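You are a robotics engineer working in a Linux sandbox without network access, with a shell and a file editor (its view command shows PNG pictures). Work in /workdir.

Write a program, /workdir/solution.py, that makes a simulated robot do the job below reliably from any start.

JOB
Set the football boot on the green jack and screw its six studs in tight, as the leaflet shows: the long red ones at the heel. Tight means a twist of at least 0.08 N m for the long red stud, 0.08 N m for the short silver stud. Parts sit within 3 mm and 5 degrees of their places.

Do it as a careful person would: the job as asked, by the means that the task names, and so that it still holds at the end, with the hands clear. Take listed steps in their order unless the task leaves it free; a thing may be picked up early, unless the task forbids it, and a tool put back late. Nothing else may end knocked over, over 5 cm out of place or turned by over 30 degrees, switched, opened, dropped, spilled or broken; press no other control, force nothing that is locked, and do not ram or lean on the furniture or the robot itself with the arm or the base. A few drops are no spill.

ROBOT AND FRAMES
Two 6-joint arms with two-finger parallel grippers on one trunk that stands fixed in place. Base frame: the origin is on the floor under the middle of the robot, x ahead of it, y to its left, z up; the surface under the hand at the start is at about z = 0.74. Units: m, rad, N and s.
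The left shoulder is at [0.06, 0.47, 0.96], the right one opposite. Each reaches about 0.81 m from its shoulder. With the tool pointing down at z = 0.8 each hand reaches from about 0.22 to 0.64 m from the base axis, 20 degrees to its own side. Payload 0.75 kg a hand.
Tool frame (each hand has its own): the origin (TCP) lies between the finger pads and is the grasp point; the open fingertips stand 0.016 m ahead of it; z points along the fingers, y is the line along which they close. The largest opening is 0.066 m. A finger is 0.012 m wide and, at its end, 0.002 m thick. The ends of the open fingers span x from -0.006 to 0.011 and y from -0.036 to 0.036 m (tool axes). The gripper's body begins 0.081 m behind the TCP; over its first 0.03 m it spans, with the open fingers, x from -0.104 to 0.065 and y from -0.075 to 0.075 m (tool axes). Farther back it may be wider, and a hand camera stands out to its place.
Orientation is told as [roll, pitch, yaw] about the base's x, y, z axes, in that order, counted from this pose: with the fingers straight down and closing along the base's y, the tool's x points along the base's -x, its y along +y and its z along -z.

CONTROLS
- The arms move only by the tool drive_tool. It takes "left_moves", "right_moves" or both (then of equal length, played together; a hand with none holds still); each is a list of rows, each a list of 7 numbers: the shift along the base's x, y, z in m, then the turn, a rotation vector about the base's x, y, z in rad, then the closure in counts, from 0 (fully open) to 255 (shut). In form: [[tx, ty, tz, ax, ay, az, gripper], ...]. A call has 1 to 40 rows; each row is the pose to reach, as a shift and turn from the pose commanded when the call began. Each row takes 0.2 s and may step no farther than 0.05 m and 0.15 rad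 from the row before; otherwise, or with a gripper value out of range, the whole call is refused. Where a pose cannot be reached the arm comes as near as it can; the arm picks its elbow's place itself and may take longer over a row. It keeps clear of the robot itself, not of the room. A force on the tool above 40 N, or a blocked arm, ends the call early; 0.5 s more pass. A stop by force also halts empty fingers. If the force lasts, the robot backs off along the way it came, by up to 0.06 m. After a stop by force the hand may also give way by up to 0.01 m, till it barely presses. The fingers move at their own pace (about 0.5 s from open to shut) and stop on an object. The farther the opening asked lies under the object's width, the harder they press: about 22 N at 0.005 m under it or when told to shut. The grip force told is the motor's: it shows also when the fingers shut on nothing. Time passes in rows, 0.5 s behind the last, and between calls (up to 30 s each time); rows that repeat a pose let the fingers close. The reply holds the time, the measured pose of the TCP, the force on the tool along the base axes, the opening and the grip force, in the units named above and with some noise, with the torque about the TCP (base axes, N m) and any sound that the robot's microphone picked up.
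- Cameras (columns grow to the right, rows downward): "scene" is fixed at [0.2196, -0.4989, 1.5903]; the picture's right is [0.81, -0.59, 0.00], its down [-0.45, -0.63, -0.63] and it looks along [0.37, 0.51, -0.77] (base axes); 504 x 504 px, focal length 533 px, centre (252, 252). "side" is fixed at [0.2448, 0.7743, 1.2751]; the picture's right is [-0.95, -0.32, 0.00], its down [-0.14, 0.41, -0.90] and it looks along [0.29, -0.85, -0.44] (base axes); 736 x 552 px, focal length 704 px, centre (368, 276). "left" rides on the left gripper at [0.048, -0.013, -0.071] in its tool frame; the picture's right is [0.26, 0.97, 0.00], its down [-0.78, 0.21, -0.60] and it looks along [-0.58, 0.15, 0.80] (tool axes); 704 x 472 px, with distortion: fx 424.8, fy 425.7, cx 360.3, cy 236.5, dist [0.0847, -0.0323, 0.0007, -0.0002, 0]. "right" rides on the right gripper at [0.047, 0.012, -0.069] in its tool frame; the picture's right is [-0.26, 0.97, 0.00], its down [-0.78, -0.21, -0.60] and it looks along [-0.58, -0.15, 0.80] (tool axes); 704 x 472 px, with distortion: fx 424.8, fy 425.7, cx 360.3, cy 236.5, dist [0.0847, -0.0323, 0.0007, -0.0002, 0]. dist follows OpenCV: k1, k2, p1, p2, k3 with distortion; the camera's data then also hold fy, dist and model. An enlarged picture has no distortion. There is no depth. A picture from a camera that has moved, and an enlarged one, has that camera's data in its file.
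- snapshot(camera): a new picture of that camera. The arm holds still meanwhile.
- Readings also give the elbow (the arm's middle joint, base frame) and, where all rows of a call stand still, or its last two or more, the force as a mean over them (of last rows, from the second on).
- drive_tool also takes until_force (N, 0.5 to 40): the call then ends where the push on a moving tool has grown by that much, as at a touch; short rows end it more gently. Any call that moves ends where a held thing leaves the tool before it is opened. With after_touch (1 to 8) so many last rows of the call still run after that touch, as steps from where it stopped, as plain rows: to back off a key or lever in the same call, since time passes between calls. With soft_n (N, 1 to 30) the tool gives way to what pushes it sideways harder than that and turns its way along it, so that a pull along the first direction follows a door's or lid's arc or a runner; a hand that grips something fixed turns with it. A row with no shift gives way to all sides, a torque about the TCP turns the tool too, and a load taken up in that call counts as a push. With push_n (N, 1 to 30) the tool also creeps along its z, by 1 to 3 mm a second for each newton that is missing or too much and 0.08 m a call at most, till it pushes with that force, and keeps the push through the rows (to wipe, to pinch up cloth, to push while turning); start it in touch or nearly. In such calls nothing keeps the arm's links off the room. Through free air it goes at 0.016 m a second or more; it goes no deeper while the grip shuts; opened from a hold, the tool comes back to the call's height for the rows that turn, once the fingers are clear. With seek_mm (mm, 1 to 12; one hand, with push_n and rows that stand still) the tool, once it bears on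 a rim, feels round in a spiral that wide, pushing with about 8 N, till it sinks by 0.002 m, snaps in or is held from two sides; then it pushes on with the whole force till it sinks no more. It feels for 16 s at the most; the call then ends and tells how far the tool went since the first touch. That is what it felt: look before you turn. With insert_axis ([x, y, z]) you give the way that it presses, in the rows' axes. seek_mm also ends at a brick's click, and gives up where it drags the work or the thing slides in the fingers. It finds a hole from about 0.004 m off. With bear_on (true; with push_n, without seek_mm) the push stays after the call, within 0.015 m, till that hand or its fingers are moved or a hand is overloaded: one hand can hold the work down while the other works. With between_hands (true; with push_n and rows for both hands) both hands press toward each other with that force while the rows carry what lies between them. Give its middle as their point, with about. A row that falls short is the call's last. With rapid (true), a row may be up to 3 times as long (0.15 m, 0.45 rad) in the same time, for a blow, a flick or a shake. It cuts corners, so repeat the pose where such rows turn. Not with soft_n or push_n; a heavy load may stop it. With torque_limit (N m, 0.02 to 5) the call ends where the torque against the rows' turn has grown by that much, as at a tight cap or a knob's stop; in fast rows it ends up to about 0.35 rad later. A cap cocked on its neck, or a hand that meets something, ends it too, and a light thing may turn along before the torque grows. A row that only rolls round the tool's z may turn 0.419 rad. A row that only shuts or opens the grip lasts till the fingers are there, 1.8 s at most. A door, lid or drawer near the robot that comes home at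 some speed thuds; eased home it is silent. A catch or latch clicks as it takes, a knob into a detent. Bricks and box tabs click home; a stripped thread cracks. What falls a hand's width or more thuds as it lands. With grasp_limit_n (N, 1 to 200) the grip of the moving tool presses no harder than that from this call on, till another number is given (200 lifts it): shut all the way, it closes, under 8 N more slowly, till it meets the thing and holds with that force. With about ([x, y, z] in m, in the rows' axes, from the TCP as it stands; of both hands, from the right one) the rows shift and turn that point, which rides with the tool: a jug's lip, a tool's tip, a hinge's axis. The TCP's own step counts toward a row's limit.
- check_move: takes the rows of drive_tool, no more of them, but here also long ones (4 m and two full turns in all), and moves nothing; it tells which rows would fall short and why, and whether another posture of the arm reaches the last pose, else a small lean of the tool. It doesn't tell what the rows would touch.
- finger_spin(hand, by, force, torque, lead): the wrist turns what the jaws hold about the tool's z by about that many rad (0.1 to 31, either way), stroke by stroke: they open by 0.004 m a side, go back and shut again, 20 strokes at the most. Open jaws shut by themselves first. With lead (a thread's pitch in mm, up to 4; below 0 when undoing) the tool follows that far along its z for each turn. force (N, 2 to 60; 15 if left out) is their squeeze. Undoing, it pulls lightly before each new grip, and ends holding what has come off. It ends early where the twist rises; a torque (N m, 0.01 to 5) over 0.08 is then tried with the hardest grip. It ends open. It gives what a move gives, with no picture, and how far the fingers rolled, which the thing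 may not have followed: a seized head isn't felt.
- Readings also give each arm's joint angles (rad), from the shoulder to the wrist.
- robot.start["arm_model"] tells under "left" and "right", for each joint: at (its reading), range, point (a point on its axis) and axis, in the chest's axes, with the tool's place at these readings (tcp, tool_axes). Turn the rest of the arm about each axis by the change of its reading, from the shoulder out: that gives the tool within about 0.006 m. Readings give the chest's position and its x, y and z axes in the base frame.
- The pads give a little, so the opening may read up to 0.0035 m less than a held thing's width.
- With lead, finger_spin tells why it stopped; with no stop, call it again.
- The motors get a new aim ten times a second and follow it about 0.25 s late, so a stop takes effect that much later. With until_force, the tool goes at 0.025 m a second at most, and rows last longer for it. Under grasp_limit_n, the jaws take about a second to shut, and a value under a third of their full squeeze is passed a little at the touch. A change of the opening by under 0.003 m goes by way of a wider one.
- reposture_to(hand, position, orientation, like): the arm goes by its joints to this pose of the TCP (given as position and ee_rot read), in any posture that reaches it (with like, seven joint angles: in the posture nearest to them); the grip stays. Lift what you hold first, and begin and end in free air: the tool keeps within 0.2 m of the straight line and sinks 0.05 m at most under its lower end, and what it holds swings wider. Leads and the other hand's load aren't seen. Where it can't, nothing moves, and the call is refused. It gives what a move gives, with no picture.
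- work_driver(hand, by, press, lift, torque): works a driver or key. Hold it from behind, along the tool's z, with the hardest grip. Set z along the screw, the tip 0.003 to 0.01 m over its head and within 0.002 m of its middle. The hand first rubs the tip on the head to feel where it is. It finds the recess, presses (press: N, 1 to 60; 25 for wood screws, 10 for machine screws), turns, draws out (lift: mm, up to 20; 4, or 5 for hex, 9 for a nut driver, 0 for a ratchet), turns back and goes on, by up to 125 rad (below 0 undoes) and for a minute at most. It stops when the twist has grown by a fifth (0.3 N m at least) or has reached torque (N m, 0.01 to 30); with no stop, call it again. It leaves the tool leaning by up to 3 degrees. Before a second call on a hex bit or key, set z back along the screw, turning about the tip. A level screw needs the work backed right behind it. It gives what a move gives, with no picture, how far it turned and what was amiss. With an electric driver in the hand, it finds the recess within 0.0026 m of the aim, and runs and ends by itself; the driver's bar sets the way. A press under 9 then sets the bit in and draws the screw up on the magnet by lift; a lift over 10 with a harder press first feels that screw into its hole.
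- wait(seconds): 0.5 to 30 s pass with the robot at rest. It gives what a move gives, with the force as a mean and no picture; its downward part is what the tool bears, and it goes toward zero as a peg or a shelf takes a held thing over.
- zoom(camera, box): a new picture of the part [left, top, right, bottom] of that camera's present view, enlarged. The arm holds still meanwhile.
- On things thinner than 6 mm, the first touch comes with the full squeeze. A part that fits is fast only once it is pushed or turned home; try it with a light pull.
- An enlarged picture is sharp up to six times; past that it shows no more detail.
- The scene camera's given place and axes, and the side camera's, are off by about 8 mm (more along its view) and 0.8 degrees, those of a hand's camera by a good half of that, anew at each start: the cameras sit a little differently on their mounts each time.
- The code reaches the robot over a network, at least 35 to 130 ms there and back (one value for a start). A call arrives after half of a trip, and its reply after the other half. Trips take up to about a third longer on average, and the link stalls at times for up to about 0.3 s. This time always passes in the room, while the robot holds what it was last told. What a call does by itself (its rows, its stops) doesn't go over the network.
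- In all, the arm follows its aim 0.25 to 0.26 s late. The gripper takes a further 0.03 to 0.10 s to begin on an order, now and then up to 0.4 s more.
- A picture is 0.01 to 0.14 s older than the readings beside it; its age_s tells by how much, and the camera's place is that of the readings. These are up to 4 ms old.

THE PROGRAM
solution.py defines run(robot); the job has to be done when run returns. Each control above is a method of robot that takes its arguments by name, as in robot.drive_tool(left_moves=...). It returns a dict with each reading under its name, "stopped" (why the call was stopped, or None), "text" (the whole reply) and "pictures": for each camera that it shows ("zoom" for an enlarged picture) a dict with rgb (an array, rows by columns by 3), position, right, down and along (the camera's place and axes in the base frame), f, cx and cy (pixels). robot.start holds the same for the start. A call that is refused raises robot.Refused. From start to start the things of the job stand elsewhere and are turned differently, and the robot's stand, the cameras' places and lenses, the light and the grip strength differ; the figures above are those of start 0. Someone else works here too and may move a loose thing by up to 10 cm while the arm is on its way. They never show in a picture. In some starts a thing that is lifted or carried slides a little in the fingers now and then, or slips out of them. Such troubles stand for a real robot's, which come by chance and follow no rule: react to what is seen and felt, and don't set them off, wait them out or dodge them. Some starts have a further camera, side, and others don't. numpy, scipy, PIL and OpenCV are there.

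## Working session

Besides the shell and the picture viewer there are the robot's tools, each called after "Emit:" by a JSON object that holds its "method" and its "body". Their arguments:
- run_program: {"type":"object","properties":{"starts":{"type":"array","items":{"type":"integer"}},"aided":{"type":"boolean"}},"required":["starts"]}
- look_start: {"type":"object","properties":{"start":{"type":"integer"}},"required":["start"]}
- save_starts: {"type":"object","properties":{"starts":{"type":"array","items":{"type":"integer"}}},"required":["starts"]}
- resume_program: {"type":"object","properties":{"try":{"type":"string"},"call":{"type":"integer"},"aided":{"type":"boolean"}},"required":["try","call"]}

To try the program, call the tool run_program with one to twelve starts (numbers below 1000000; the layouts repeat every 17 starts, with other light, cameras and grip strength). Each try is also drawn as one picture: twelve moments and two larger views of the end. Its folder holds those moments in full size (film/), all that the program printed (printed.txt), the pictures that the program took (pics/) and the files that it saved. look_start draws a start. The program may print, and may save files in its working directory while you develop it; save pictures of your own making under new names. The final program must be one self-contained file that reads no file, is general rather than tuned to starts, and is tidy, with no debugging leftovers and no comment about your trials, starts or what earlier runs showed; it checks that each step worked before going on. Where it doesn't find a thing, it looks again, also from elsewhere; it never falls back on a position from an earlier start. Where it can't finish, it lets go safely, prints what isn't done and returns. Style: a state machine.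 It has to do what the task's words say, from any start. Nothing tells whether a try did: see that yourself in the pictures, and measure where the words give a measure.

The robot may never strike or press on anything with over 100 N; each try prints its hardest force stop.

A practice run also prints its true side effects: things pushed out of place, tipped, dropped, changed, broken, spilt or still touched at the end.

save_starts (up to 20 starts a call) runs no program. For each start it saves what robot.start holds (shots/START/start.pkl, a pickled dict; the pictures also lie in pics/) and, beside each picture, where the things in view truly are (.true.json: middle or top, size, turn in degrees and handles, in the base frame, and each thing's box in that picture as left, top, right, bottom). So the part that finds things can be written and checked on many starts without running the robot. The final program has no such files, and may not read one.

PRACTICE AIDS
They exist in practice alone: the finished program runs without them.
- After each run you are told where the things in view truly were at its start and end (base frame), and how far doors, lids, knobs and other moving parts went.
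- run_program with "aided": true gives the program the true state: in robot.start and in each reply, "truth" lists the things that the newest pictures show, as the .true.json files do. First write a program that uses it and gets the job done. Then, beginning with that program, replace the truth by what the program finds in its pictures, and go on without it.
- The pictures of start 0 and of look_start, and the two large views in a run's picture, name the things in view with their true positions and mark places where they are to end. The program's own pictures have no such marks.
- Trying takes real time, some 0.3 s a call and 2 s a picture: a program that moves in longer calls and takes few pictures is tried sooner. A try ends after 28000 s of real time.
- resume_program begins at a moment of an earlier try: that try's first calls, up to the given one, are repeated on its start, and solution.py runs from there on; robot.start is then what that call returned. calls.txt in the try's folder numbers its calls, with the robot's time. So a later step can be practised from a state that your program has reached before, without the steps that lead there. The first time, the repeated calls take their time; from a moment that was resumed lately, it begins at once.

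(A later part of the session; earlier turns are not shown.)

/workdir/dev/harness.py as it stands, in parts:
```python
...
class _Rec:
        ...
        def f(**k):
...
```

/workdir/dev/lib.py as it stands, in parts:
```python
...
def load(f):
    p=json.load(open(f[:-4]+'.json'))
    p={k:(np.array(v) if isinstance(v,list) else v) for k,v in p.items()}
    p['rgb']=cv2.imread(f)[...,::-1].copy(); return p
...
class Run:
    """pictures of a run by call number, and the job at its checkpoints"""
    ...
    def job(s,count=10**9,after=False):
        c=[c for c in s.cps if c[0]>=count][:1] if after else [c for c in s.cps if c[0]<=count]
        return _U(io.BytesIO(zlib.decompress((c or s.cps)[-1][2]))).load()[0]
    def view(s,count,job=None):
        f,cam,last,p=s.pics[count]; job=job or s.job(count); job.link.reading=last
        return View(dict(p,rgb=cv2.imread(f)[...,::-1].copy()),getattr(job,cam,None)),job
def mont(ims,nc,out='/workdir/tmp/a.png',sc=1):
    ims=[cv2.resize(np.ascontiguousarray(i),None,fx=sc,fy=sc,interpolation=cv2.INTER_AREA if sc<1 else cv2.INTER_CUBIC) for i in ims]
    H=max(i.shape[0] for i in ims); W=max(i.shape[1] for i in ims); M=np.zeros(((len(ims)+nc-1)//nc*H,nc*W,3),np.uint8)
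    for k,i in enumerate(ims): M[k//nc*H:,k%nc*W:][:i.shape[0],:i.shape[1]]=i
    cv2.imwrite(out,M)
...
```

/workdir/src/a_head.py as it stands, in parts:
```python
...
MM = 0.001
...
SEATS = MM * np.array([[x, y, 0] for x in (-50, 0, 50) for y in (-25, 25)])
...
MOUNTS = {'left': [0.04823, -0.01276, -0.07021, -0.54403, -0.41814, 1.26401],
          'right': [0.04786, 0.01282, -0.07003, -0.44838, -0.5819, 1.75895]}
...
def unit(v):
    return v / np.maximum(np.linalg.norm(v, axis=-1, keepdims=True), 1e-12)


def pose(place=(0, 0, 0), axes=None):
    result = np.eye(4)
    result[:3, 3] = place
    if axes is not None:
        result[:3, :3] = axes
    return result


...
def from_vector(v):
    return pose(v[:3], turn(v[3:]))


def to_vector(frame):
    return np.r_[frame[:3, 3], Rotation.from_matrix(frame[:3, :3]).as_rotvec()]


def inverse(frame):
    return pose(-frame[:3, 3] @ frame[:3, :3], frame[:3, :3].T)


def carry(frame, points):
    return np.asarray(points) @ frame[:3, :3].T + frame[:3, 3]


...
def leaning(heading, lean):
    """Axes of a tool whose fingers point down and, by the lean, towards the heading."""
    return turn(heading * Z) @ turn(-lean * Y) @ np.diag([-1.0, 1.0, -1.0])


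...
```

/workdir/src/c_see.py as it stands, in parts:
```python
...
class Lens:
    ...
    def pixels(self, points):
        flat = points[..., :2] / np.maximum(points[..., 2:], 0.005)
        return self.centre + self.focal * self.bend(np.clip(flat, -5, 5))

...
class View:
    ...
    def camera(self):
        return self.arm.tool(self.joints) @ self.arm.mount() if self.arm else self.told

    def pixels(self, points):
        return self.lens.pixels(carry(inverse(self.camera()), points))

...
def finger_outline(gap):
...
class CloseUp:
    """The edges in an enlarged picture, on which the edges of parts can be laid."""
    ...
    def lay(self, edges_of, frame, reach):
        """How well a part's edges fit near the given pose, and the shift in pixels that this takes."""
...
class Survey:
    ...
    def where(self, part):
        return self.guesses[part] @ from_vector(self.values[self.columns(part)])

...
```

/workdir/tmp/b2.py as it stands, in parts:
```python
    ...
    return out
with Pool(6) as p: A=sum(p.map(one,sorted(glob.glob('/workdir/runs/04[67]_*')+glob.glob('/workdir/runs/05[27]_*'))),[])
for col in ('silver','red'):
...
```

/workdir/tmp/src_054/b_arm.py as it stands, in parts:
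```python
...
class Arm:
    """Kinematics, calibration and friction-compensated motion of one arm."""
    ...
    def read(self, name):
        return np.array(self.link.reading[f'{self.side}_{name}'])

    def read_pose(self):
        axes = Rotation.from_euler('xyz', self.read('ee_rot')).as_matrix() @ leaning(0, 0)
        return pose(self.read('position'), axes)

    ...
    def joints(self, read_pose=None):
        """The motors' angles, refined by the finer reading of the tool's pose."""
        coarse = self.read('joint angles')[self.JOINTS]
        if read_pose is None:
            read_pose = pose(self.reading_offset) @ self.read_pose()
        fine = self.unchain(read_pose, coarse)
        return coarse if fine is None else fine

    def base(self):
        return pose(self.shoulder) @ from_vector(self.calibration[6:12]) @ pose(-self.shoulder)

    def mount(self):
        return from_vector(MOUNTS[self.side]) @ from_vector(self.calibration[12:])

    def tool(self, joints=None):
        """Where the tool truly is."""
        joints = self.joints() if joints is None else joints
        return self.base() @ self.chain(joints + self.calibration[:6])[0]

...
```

```bash
cd /workdir; sed -n '1,/= plan_studs/p' runs/057_start1700/notes.txt | grep -E "fingers|right|seated" | sed -E 's/ +/ /g' | cut -c1-150; cat > tmp/c1.py <<'EOF'
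exec(open('/workdir/dev/lib.py').read())
R=Run('057_start1700')
for c in (24,68,78):
    J=R.job(c); print(c,(J.right.calibration*1000).round(1)); 
print('sigma',(J.right.calibration/Arm.SPREAD).round(1)); print('block',to_vector(J.bench.where('block'))*1000,'jack',to_vector(J.bench.where('jack'))*1000)
C=np.array([np.r_[[a.calibration for a in Run(os.path.basename(d)).job().bench.arms]] for d in sorted(glob.glob('/workdir/runs/04[67]_*')+glob.glob('/workdir/runs/052_*'))]).reshape(-1,18)*1000
print('sd',C.std(0).round(1)); print('max',np.abs(C).max(0).round(1)); print('mean',C.mean(0).round(1))
J=R.job(78); v,_=R.view(81,J); cu=CloseUp(v); f=J.bench.where('block')@pose(SEATS[5]); E=partial(whole_stud_edges,'silver')
d=unit(f[:3,3]-cu.camera[:3,3]); print([(k,round(cu.lay(E,pose(k*MM*d)@f,9*MM)[0],2)) for k in range(-16,17,4)])
im=v.rgb.astype(np.uint8)[...,::-1].copy()
for q in cu.pixels(carry(f,E(carry(inverse(f),cu.camera[:3,3])))).mean(1): cv2.circle(im,tuple(q.astype(int).tolist()),1,(0,255,0),-1)
v,_=R.view(14,J); im2=v.rgb.astype(np.uint8)[...,::-1].copy()
for q in v.lens.pixels(carry(inverse(J.right.mount()),finger_outline(v.gap)[0])): cv2.circle(im2,tuple(q.astype(int).tolist()),1,(0,255,0),-1)
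mont([im,im2],2,sc=0.9)
EOF
python tmp/c1.py | sed 's/np.float64//g'
```

```text
8 11s fingers left [48, 48, 48, 48, 48] [ 1.05 0.69 -4.54 -6.29 -6.75 0.05]
14 20s fingers right [48, 35, 48, 48, 48] [-3.2 -2.06 11.27 -0.17 -0.45 -4.05]
17 27s jack right [66, 66, 66, 66, 66] 68 surprise 3.4 [ -0.87 -61.83 3.47 -51.32 58.81 -224.84]
19 30s jack right [66] 74 surprise 3.9 [-1.99 1.78 4.42 7.36 -1.25 -7.13]
45 78s jack right [72] 77 surprise 2.5 [ 0.55 -1.33 0.2 -1.08 -1.67 1.49]
66 122s sight boot right 12 surprise 3.6 misfit 0.43 [-1.63 0.64 0.63 -2.21 -0.14 1.52]
66 122s jack right [47] 48 surprise 3.1 [-1.13 -0.35 0.59 -0.75 2.59 0.38]
68 124s sight boot right 10 surprise 8.2 misfit 0.82 [-1.07 -1.46 2.49 -2.09 0.56 -2.42]
68 124s jack right [0] 0 surprise 0.0 [0. 0. 0. 0. 0. 0.]
68 124s seated 4 [ 0.8 -0.35 0.77 -2.89 1.24 0.93] jack [ 547.96 -20.76 737.96 2.21 -0.83 3134.02]
24 [  5.2   3.7  -6.1   4.3  74.2  -2.8   0.2  -5.7   7.7  -4.   -3.4   0.    1.7   3.5 -11.2  -2.4  -5.1   3. ]
68 [  8.8  -2.2  20.    2.2  68.9   8.5   0.3  -3.8   9.8  -5.2  -7.    0.    0.9   2.6 -11.9 -14.1   1.4   5.5]
78 [  7.8  -5.7  25.4   1.2  62.3   7.4   0.2  -3.7   9.1  -5.7  -5.3   0.    1.    2.7 -11.9 -12.2   1.1   5.2]
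sigma [ 0.4 -0.6  2.5  0.   1.6  0.2  0.  -0.6  1.5 -1.9 -1.8  0.   0.3  0.9 -1.7 -2.   0.2  0.9]
block [  563.97  -305.96   762.33    -0.61     0.13 -2083.82] jack [ 548.42  -20.78  736.81    1.77   -1.95 3134.39]
sd [11.7  3.2  6.  33.7 25.2 37.7  1.4  1.3  1.2  1.8  2.4  0.   2.6  2.5  5.5  4.3  5.   5.1]
max [38.5  7.9 15.4 96.2 76.9 86.   3.3  3.9  5.6  4.2  7.1  0.1  5.7  5.5 13.7 10.4 13.7 14.8]
mean [ 0.6  0.3  0.2 -1.5  2.   3.4 -0.2 -0.   1.   0.2 -1.1 -0.  -0.3  0.3  0.1 -0.5 -1.2 -0.1]
[(-16, (0.15)), (-12, (0.18)), (-8, (0.2)), (-4, (0.21)), (0, (0.28)), (4, (0.31)), (8, (0.34)), (12, (0.25)), (16, (0.19))]
```

View /workdir/tmp/a.png

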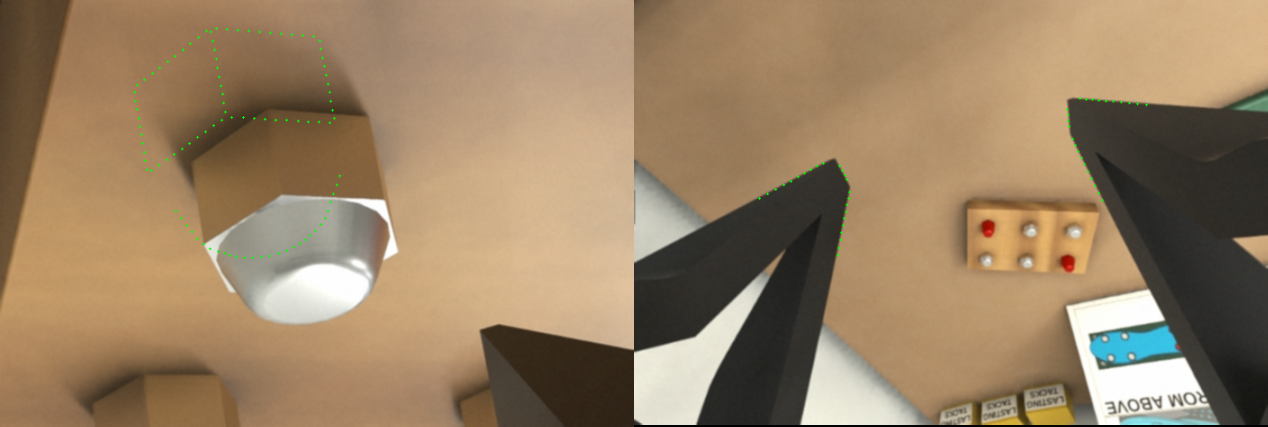

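```bash
cd /workdir && cat > tmp/c2.py <<'EOF'
exec(open('/workdir/dev/lib.py').read())
for n in ('057_start1700','052_start68'):
    R=Run(n); print(n)
    for c in [c for c in R.pics if R.pics[c][1]=='right' and c<=82][2:]:
        v,J=R.view(c); a=J.right
        print(c,'mount-nominal',(to_vector(inverse(from_vector(MOUNTS['right']))@inverse(a.read_pose())@v.told)*1000).round(1),'q-coarse',((v.joints-a.read('joint angles')[a.JOINTS])*1000).round(0),'q',v.joints.round(2),v.lens.focal)
        if n[:3]=='052': break
    print(a.lens.centre,a.lens.distortion*100,a.shoulder)
EOF
python tmp/c2.py
```

```text
057_start1700
14 mount-nominal [-0.6  0.5  9.9  0.5 -2.1  0.7] q-coarse [-16.   7.  17.   0. -22. -15.] q [ 0.73 -0.01  1.67  0.    1.48  0.99] [424.8 425.7]
17 mount-nominal [-0.6  0.2  9.1  1.3 -0.6  2.7] q-coarse [ -4.  21.  -9.   0. -13.  -2.] q [ 0.71  0.47  1.25  0.01  1.54 -0.02] [424.8 425.7]
19 mount-nominal [-0.9 -0.2  9.  -0.7 -1.5  1. ] q-coarse [ -8.  30. -33.   3.   3.  -6.] q [ 0.96  0.67  0.88 -0.07  1.3   0.32] [424.8 425.7]
45 mount-nominal [-0.6 -0.2  8.8 -1.5 -1.2  1.5] q-coarse [ -5.  17.  -4.  -0. -13.  -3.] q [0.82 0.36 1.08 0.   1.67 0.05] [424.8 425.7]
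46 mount-nominal [-0.6 -0.2  8.8 -1.5 -1.2  1.5] q-coarse [ -5.  17.  -4.  -0. -13.  -3.] q [0.82 0.36 1.08 0.   1.67 0.05] [424.8 425.7]
48 mount-nominal [-0.6  0.   8.9 -0.1 -1.5  1.1] q-coarse [ -5.  18.  -4.  -1. -14.  -3.] q [0.82 0.36 1.08 0.   1.67 0.05] [424.8 425.7]
51 mount-nominal [-0.7 -0.   8.8 -0.  -0.7  1.4] q-coarse [ -5.  18.  -5.  -1. -13.  -3.] q [0.82 0.36 1.08 0.   1.67 0.05] [424.8 425.7]
53 mount-nominal [-0.5 -0.1  9.1 -0.1 -0.7  0.8] q-coarse [ -4.  18.  -3.  -1. -14.  -3.] q [0.82 0.37 1.08 0.   1.67 0.05] [424.8 425.7]
55 mount-nominal [-0.5 -0.   9.   0.2 -1.4  1.3] q-coarse [ -4.  17.  -4.  -1. -13.  -3.] q [0.82 0.37 1.08 0.   1.67 0.05] [424.8 425.7]
66 mount-nominal [-1.   0.1  9.4 -0.  -1.1  1.8] q-coarse [ -8.  25. -21.   1.  -5.  -5.] q [ 0.81  0.4   1.26 -0.03  1.25  0.17] [424.8 425.7]
68 mount-nominal [-1.1 -0.   8.3  0.  -1.1  0.2] q-coarse [ -7.  28. -40.   8.  10. -12.] q [ 0.87  0.48  1.3  -0.15  0.66  0.26] [424.8 425.7]
70 mount-nominal [-1.1 -0.   9.4 -0.7 -2.9  3.8] q-coarse [-13.  13.   8.   1. -20.  -9.] q [0.69 0.05 1.61 0.01 1.39 0.69] [424.8 425.7]
72 mount-nominal [-0.8 -0.2  9.  -1.  -2.3  1. ] q-coarse [ -3.  20.  -3.   0. -17.  -2.] q [ 0.7   0.06  1.59  0.    1.4  -0.09] [424.8 425.7]
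74 mount-nominal [-0.5  0.5  9.2 -0.6 -2.9  0.6] q-coarse [-15.   9.  11.   1. -20. -12.] q [0.69 0.04 1.61 0.01 1.4  0.95] [424.8 425.7]
76 mount-nominal [-0.9 -0.   9.   0.1 -0.1  0.7] q-coarse [ -4.  24. -15.  -1.  -7.  -3.] q [0.41 0.37 1.32 0.   1.34 0.  ] [424.8 425.7]
78 mount-nominal [-0.9  0.2  9.   0.1 -2.4 -0. ] q-coarse [  2.  29. -18.   0. -11.   4.] q [ 0.18  0.07  1.85  0.21  0.9  -0.53] [424.8 425.7]
81 mount-nominal [-0.7 -0.   8.3  0.7 -1.   1.5] q-coarse [ 15.   9. -11.   4.  -9.  13.] q [-0.07  0.83  1.35  0.82  1.1  -2.08] [1505.4 1505.4]
[360.3 236.5] [ 8.47 -3.23  0.07 -0.02  0.  ] [ 0.06 -0.47  0.96]
052_start68
14 mount-nominal [-0.6 -0.3 -0.4  2.5  0.5  0.3] q-coarse [ 0. -2.  2.  1. -0.  1.] q [ 0.75 -0.02  1.66 -0.    1.5   1.01] [424.8 425.7]
[360.3 236.5] [ 8.47 -3.23  0.07 -0.02  0.  ] [ 0.06 -0.47  0.96]
```

```bash
cd /workdir; cat > tmp/c3.py <<'EOF'
exec(open('/workdir/dev/lib.py').read())
def rp(r,s): return pose(r[s+'_position'],Rotation.from_euler('xyz',r[s+'_ee_rot']).as_matrix()@leaning(0,0))
def told(p): return pose(p['position'],Rotation.from_matrix(np.array([p['right'],p['down'],p['along']]).T).as_matrix())
A={'left':[],'right':[]}; seen=set()
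for d in sorted(glob.glob('/workdir/runs/0[345]*'))[::-1]:
    n=d.split('start')[1]
    if n in seen or not os.path.exists(d+'/log.pkl'): continue
    L=pickle.load(open(d+'/log.pkl','rb'))
    if 'left' not in L[0][2]['pictures'] or len(L)<60: continue
    seen.add(n); last=L[0][2]; M={'left':[],'right':[]}
    for nm,k,r in L:
        if 'left_position' in r: last=r
        for s in M:
            if s in r['pictures']: M[s].append(to_vector(inverse(from_vector(MOUNTS[s]))@inverse(rp(last,s))@told(r['pictures'][s]))*1000)
    for s in M:
        m=np.array(M[s]); A[s].append(np.r_[m[0],np.median(m[1:],0),m[1:].std(0)])
        if np.abs(np.median(m[1:],0)[:3]).max()>1.3: print(n,s,m[0],np.median(m[1:],0))
for s in A:
    a=np.array(A[s]); print(s,len(a),'\n start med',np.median(a[:,:6],0),'mad',1.48*np.median(np.abs(a[:,:6]-np.median(a[:,:6],0)),0),'\n later med',np.median(a[:,6:12],0),'mad',1.48*np.median(np.abs(a[:,6:12]-np.median(a[:,6:12],0)),0),'\n within sd',np.median(a[:,12:],0))
for f in sorted(glob.glob('/workdir/shots/*/start.pkl')):
    r=pickle.load(open(f,'rb'))
    for s in A:
        m=to_vector(inverse(from_vector(MOUNTS[s]))@inverse(rp(r,s))@told(r['pictures'][s]))*1000
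        if np.abs(m[:3]).max()>1.5 or np.abs(m[3:]).max()>6: print(f,s,m)
print({k:v for k,v in r['pictures']['left'].items() if k!='rgb'}); print(list(r))
EOF
python tmp/c3.py
```

```text
1700 right [-0.69  0.3   9.38  1.43 -0.57  0.22] [-0.73  0.01  9.02 -0.05 -1.26  1.1 ]
0 right [ 0.41  0.17  2.32 -0.96  1.51  0.72] [ 0.35  0.36  2.2  -1.28  0.32 -0.37]
53 right [-0.4  -1.2   0.35 -0.04 -0.43 -0.73] [-0.9  -1.64  0.05  0.34 -0.27 -0.25]
left 72 
 start med [-0.12 -0.04 -0.04 -0.   -0.34  0.19] mad [1.04 0.63 0.4  0.85 1.16 1.37] 
 later med [ 0.05 -0.06 -0.09  0.1  -0.48  0.04] mad [0.93 0.39 0.68 0.74 0.79 0.85] 
 within sd [0.36 0.29 0.32 0.72 0.76 0.65]
right 72 
 start med [-0.   -0.08 -0.22  0.07 -0.5   0.15] mad [0.67 0.65 0.44 1.34 1.19 1.38] 
 later med [-0.18 -0.03 -0.17 -0.05 -0.57  0.22] mad [0.75 0.57 0.38 0.84 0.93 1.01] 
 within sd [0.22 0.22 0.21 0.63 0.66 0.63]
/workdir/shots/0/start.pkl right [ 0.41  0.17  2.32 -0.96  1.51  0.72]
{'position': array([0.3 , 0.03, 1.1 ]), 'right': array([-0.25,  0.97,  0.02]), 'down': array([0.78, 0.19, 0.59]), 'along': array([ 0.57,  0.16, -0.81]), 'f': 424.8, 'cx': 360.3, 'cy': 236.5, 'fy': 425.7, 'dist': array([ 0.08, -0.03,  0.  , -0.  ,  0.  ]), 'model': 'radial', 'age_s': 0.088}
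['stopped', 'text', 'time', 'left_position', 'left_ee_rot', 'left_ft_force', 'left_moment', 'left_finger_gap', 'left_grasp_force', 'left_joint angles', 'left_elbow', 'right_position', 'right_ee_rot', 'right_ft_force', 'right_moment', 'right_finger_gap', 'right_grasp_force', 'right_joint angles', 'right_elbow', 'chest position', 'chest axes', 'pictures', 'arm_model']
```

Emit:
{"method": "save_starts", "body": {"starts": [1700,3400,5100,1701,7001,7102,7203,7304,7405,7506,7607,7708,7809,7910,8011,8112,8213,8314,8415,8516]}}

```text
shots/1700: start.pkl, pics/000_scene.true.json, pics/000_right.true.json, pics/000_left.true.json, pics/000_side.true.json
shots/3400: start.pkl, pics/000_scene.true.json, pics/000_right.true.json, pics/000_left.true.json, pics/000_side.true.json
shots/5100: start.pkl, pics/000_scene.true.json, pics/000_right.true.json, pics/000_left.true.json, pics/000_side.true.json
shots/1701: start.pkl, pics/000_scene.true.json, pics/000_right.true.json, pics/000_left.true.json, pics/000_side.true.json
shots/7001: start.pkl, pics/000_scene.true.json, pics/000_right.true.json, pics/000_left.true.json, pics/000_side.true.json
shots/7102: start.pkl, pics/000_scene.true.json, pics/000_right.true.json, pics/000_left.true.json, pics/000_side.true.json
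shots/7203: start.pkl, pics/000_scene.true.json, pics/000_right.true.json, pics/000_left.true.json, pics/000_side.true.json
shots/7304: start.pkl, pics/000_scene.true.json, pics/000_right.true.json, pics/000_left.true.json, pics/000_side.true.json
shots/7405: start.pkl, pics/000_scene.true.json, pics/000_right.true.json, pics/000_left.true.json, pics/000_side.true.json
shots/7506: start.pkl, pics/000_scene.true.json, pics/000_right.true.json, pics/000_left.true.json, pics/000_side.true.json
shots/7607: start.pkl, pics/000_scene.true.json, pics/000_right.true.json, pics/000_left.true.json, pics/000_side.true.json
shots/7708: start.pkl, pics/000_scene.true.json, pics/000_right.true.json, pics/000_left.true.json, pics/000_side.true.json
shots/7809: start.pkl, pics/000_scene.true.json, pics/000_right.true.json, pics/000_left.true.json, pics/000_side.true.json
shots/7910: start.pkl, pics/000_scene.true.json, pics/000_right.true.json, pics/000_left.true.json, pics/000_side.true.json
shots/8011: start.pkl, pics/000_scene.true.json, pics/000_right.true.json, pics/000_left.true.json, pics/000_side.true.json
shots/8112: start.pkl, pics/000_scene.true.json, pics/000_right.true.json, pics/000_left.true.json, pics/000_side.true.json
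shots/8213: start.pkl, pics/000_scene.true.json, pics/000_right.true.json, pics/000_left.true.json, pics/000_side.true.json
shots/8314: start.pkl, pics/000_scene.true.json, pics/000_right.true.json, pics/000_left.true.json, pics/000_side.true.json
shots/8415: start.pkl, pics/000_scene.true.json, pics/000_right.true.json, pics/000_left.true.json, pics/000_side.true.json
shots/8516: start.pkl, pics/000_scene.true.json, pics/000_right.true.json, pics/000_left.true.json, pics/000_side.true.json
```

```bash
cd /workdir && cat > tmp/c4.py <<'EOF'
src=open('/workdir/tmp/c3.py').read(); exec(src[:src.index('A={')])
O=[]
for d in sorted(glob.glob('/workdir/runs/04[67]_*')+glob.glob('/workdir/runs/05[27]_*')+glob.glob('/workdir/runs/04[04]_start0')):
    L=pickle.load(open(d+'/log.pkl','rb')); last=L[0][2]; M={'left':[],'right':[]}
    for nm,k,r in L[1:]:
        if 'left_position' in r: last=r
        if k.get('camera') in M and r['pictures']:
            s=k['camera']; T=rp(last,s); P=told(list(r['pictures'].values())[0])@inverse(from_vector(MOUNTS[s])); M[s].append((np.c_[np.eye(3),T[:3,:3]],(P-T)[:3,3]*1000))
    for s in M:
        a,b=np.vstack([m[0] for m in M[s]]),np.hstack([m[1] for m in M[s]]); x=np.linalg.lstsq(a,b,rcond=None)[0]; O.append(np.r_[x,(a@x-b).std()])
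        if np.abs(x[3:]).max()>0.6: print(d[14:],s,O[-1])
O=np.array(O); print('base(3) tool(3) resid: median',np.median(O,0),'mad',1.48*np.median(np.abs(O-np.median(O,0)),0))
for f in sorted(glob.glob('/workdir/shots/*/start.pkl')):
    r=pickle.load(open(f,'rb'))
    for s in ('left','right'):
        m=to_vector(inverse(from_vector(MOUNTS[s]))@inverse(rp(r,s))@told(r['pictures'][s]))*1000
        if np.abs(m[:3]).max()>1.5 or np.abs(m[3:]).max()>6 or r['pictures'][s]['f']!=424.8: print(f,s,m,r['pictures'][s]['f'])
S=[pickle.load(open(f,'rb')) for f in glob.glob('/workdir/shots/*/start.pkl')]
print(len(S),'chest',np.ptp([s['chest position'] for s in S],axis=0)*1000,np.ptp([s['chest axes'] for s in S],axis=0).max())
EOF
python tmp/c4.py
```

```text
046_start34 left [-0.38  0.73 -0.61 -0.18  0.02 -0.64  0.17]
046_start34 right [ 0.57 -0.19 -0.71  0.22 -0.21 -0.92  0.14]
046_start37 right [ 0.55  0.23 -0.74  0.14 -0.26 -0.96  0.16]
046_start39 left [-0.68 -0.51 -0.59 -0.15  0.04 -0.73  0.14]
046_start39 right [ 0.06  0.64 -0.66  0.19 -0.14 -0.83  0.16]
046_start40 right [-0.63  0.24 -0.66  0.19 -0.14 -0.83  0.15]
046_start43 right [-0.41  0.64 -0.77  0.18 -0.01 -0.78  0.16]
046_start45 left [ 0.78  0.79 -0.88 -0.2  -0.08 -0.74  0.15]
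046_start45 right [ 0.15 -0.83 -1.01  0.17 -0.23 -0.96  0.16]
046_start48 left [ 0.1  -1.14 -0.74 -0.08  0.09 -0.66  0.14]
046_start48 right [-0.72  0.54 -0.97  0.14 -0.06 -0.9   0.16]
046_start49 left [-0.49  0.45 -0.75 -0.21 -0.01 -0.82  0.16]
046_start49 right [ 0.52  0.05 -0.64  0.3  -0.2  -0.83  0.15]
046_start5 left [-0.66  0.55 -0.7  -0.25 -0.06 -0.81  0.18]
046_start5 right [ 0.75  0.08 -0.75  0.21 -0.17 -0.85  0.17]
046_start50 left [ 0.94  0.37 -0.78 -0.3  -0.04 -0.73  0.16]
046_start50 right [-0.24 -0.7  -0.82  0.11 -0.14 -0.98  0.16]
046_start53 left [-0.09  0.95 -0.73 -0.22  0.05 -0.63  0.14]
046_start53 right [ 0.6  -0.49 -0.88  1.49  0.22  0.12  0.14]
046_start55 left [-0.84  0.48 -0.73 -0.21  0.02 -0.66  0.15]
046_start55 right [ 0.68  0.27 -0.78  0.17 -0.1  -0.9   0.16]
047_start1005 left [ 0.02  1.18 -0.91 -0.34 -0.09 -0.75  0.14]
047_start1005 right [ 0.76 -0.62 -0.98  0.22 -0.18 -0.92  0.15]
047_start110 right [-0.66 -0.01 -0.71  0.19 -0.16 -0.91  0.15]
047_start123460 left [ 0.27  0.97 -0.68 -0.21 -0.14 -0.63  0.16]
047_start123460 right [ 0.52 -0.59 -0.66  0.22 -0.24 -0.89  0.15]
047_start20013 left [-0.97 -0.42 -0.88 -0.15 -0.03 -0.79  0.16]
047_start20013 right [ 0.16  0.67 -1.43  0.1  -0.24 -1.37  0.07]
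047_start315 left [-0.13  0.6  -0.52 -0.14  0.02 -0.68  0.15]
047_start315 right [ 0.47 -0.26 -0.63  0.29 -0.18 -0.83  0.14]
047_start4331 right [ 0.    0.67 -0.65  0.14 -0.07 -0.85  0.15]
047_start61 left [ 0.75 -0.25 -0.64 -0.24  0.08 -0.81  0.15]
047_start61 right [-0.49 -0.45 -0.63  0.23 -0.14 -0.79  0.15]
047_start63 right [-0.8  -0.14 -0.8   0.23 -0.07 -0.77  0.16]
047_start65 left [-0.45  0.66 -0.55 -0.16  0.07 -0.63  0.16]
047_start65 right [ 0.65 -0.05 -0.78  0.17 -0.13 -0.99  0.15]
047_start69 right [-0.07  0.77 -0.79  0.23 -0.01 -0.91  0.17]
047_start75 left [-0.39 -1.   -0.96 -0.36 -0.11 -0.78  0.14]
047_start75 right [-0.35  0.74 -0.89  0.2  -0.11 -0.88  0.14]
047_start777766 left [ 0.2   1.04 -0.71 -0.12 -0.12 -0.61  0.15]
047_start777766 right [ 0.6  -0.55 -0.79  0.18 -0.08 -0.91  0.15]
052_start2025 left [-0.32 -0.92 -0.75 -0.19  0.07 -0.73  0.17]
052_start2025 right [-0.26  0.65 -0.78  0.27  0.01 -0.87  0.14]
052_start31000 right [-0.4   0.81 -0.89  0.16 -0.18 -0.85  0.17]
052_start52 left [ 0.46 -0.86 -0.71 -0.21  0.12 -0.67  0.15]
052_start52 right [-0.73 -0.11 -0.69  0.09  0.16 -0.75  0.14]
052_start555555 left [ 0.77  0.39 -0.62 -0.23 -0.   -0.69  0.15]
052_start555555 right [-0.17 -0.63 -0.72  0.15 -0.04 -0.9   0.17]
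052_start68 left [ 1.   -0.55 -0.85 -0.11 -0.04 -0.71  0.15]
052_start68 right [-0.87 -0.28 -1.04  0.07 -0.13 -0.96  0.14]
052_start71 right [ 0.64  0.65 -0.9   0.22 -0.18 -0.85  0.16]
052_start72 left [-0.07 -1.17 -0.79 -0.12  0.02 -0.61  0.16]
052_start72 right [-0.69  0.64 -0.96  0.28 -0.15 -0.82  0.16]
052_start73 left [-0.03 -0.95 -0.68 -0.16  0.07 -0.62  0.15]
052_start73 right [-0.64  0.52 -0.91  0.19 -0.15 -0.89  0.14]
052_start83 left [-0.66 -0.7  -0.86 -0.27  0.07 -0.78  0.16]
052_start83 right [-0.1   0.85 -0.81  0.12 -0.15 -0.98  0.16]
052_start84 left [-0.99 -0.03 -0.76 -0.17  0.13 -0.7   0.18]
052_start9101 left [-0.39  0.82 -0.7  -0.2   0.17 -0.74  0.17]
052_start9101 right [ 0.86 -0.18 -0.88  0.15 -0.04 -0.98  0.15]
052_start99 left [-0.79  0.4  -0.8  -0.18 -0.06 -0.75  0.16]
052_start99 right [ 0.55  0.3  -0.74  0.29 -0.22 -0.78  0.15]
057_start1700 left [ 0.22  0.62 -0.47 -0.18  0.02 -0.61  0.18]
057_start1700 right [ 0.14 -0.54 -0.81 -5.29 -1.74  6.47  0.17]
base(3) tool(3) resid: median [-0.08  0.05 -0.75 -0.07 -0.06 -0.78  0.15] mad [0.83 0.88 0.12 0.27 0.12 0.17 0.01]
/workdir/shots/0/start.pkl right [ 0.41  0.17  2.32 -0.96  1.51  0.72] 424.8
/workdir/shots/1700/start.pkl right [-0.69  0.3   9.38  1.43 -0.57  0.22] 424.8
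/workdir/shots/8516/start.pkl right [ 0.35 -3.16 -0.48  0.09 -1.1   1.41] 424.8
57 chest [0.5 0.5 0.4] 0.0004
```

```bash
cd /workdir && wc -l src/*.py
```

```text
  166 src/a_head.py
  326 src/b_arm.py
  548 src/c_see.py
  237 src/d_look.py
  699 src/e_job.py
 1976 total
```

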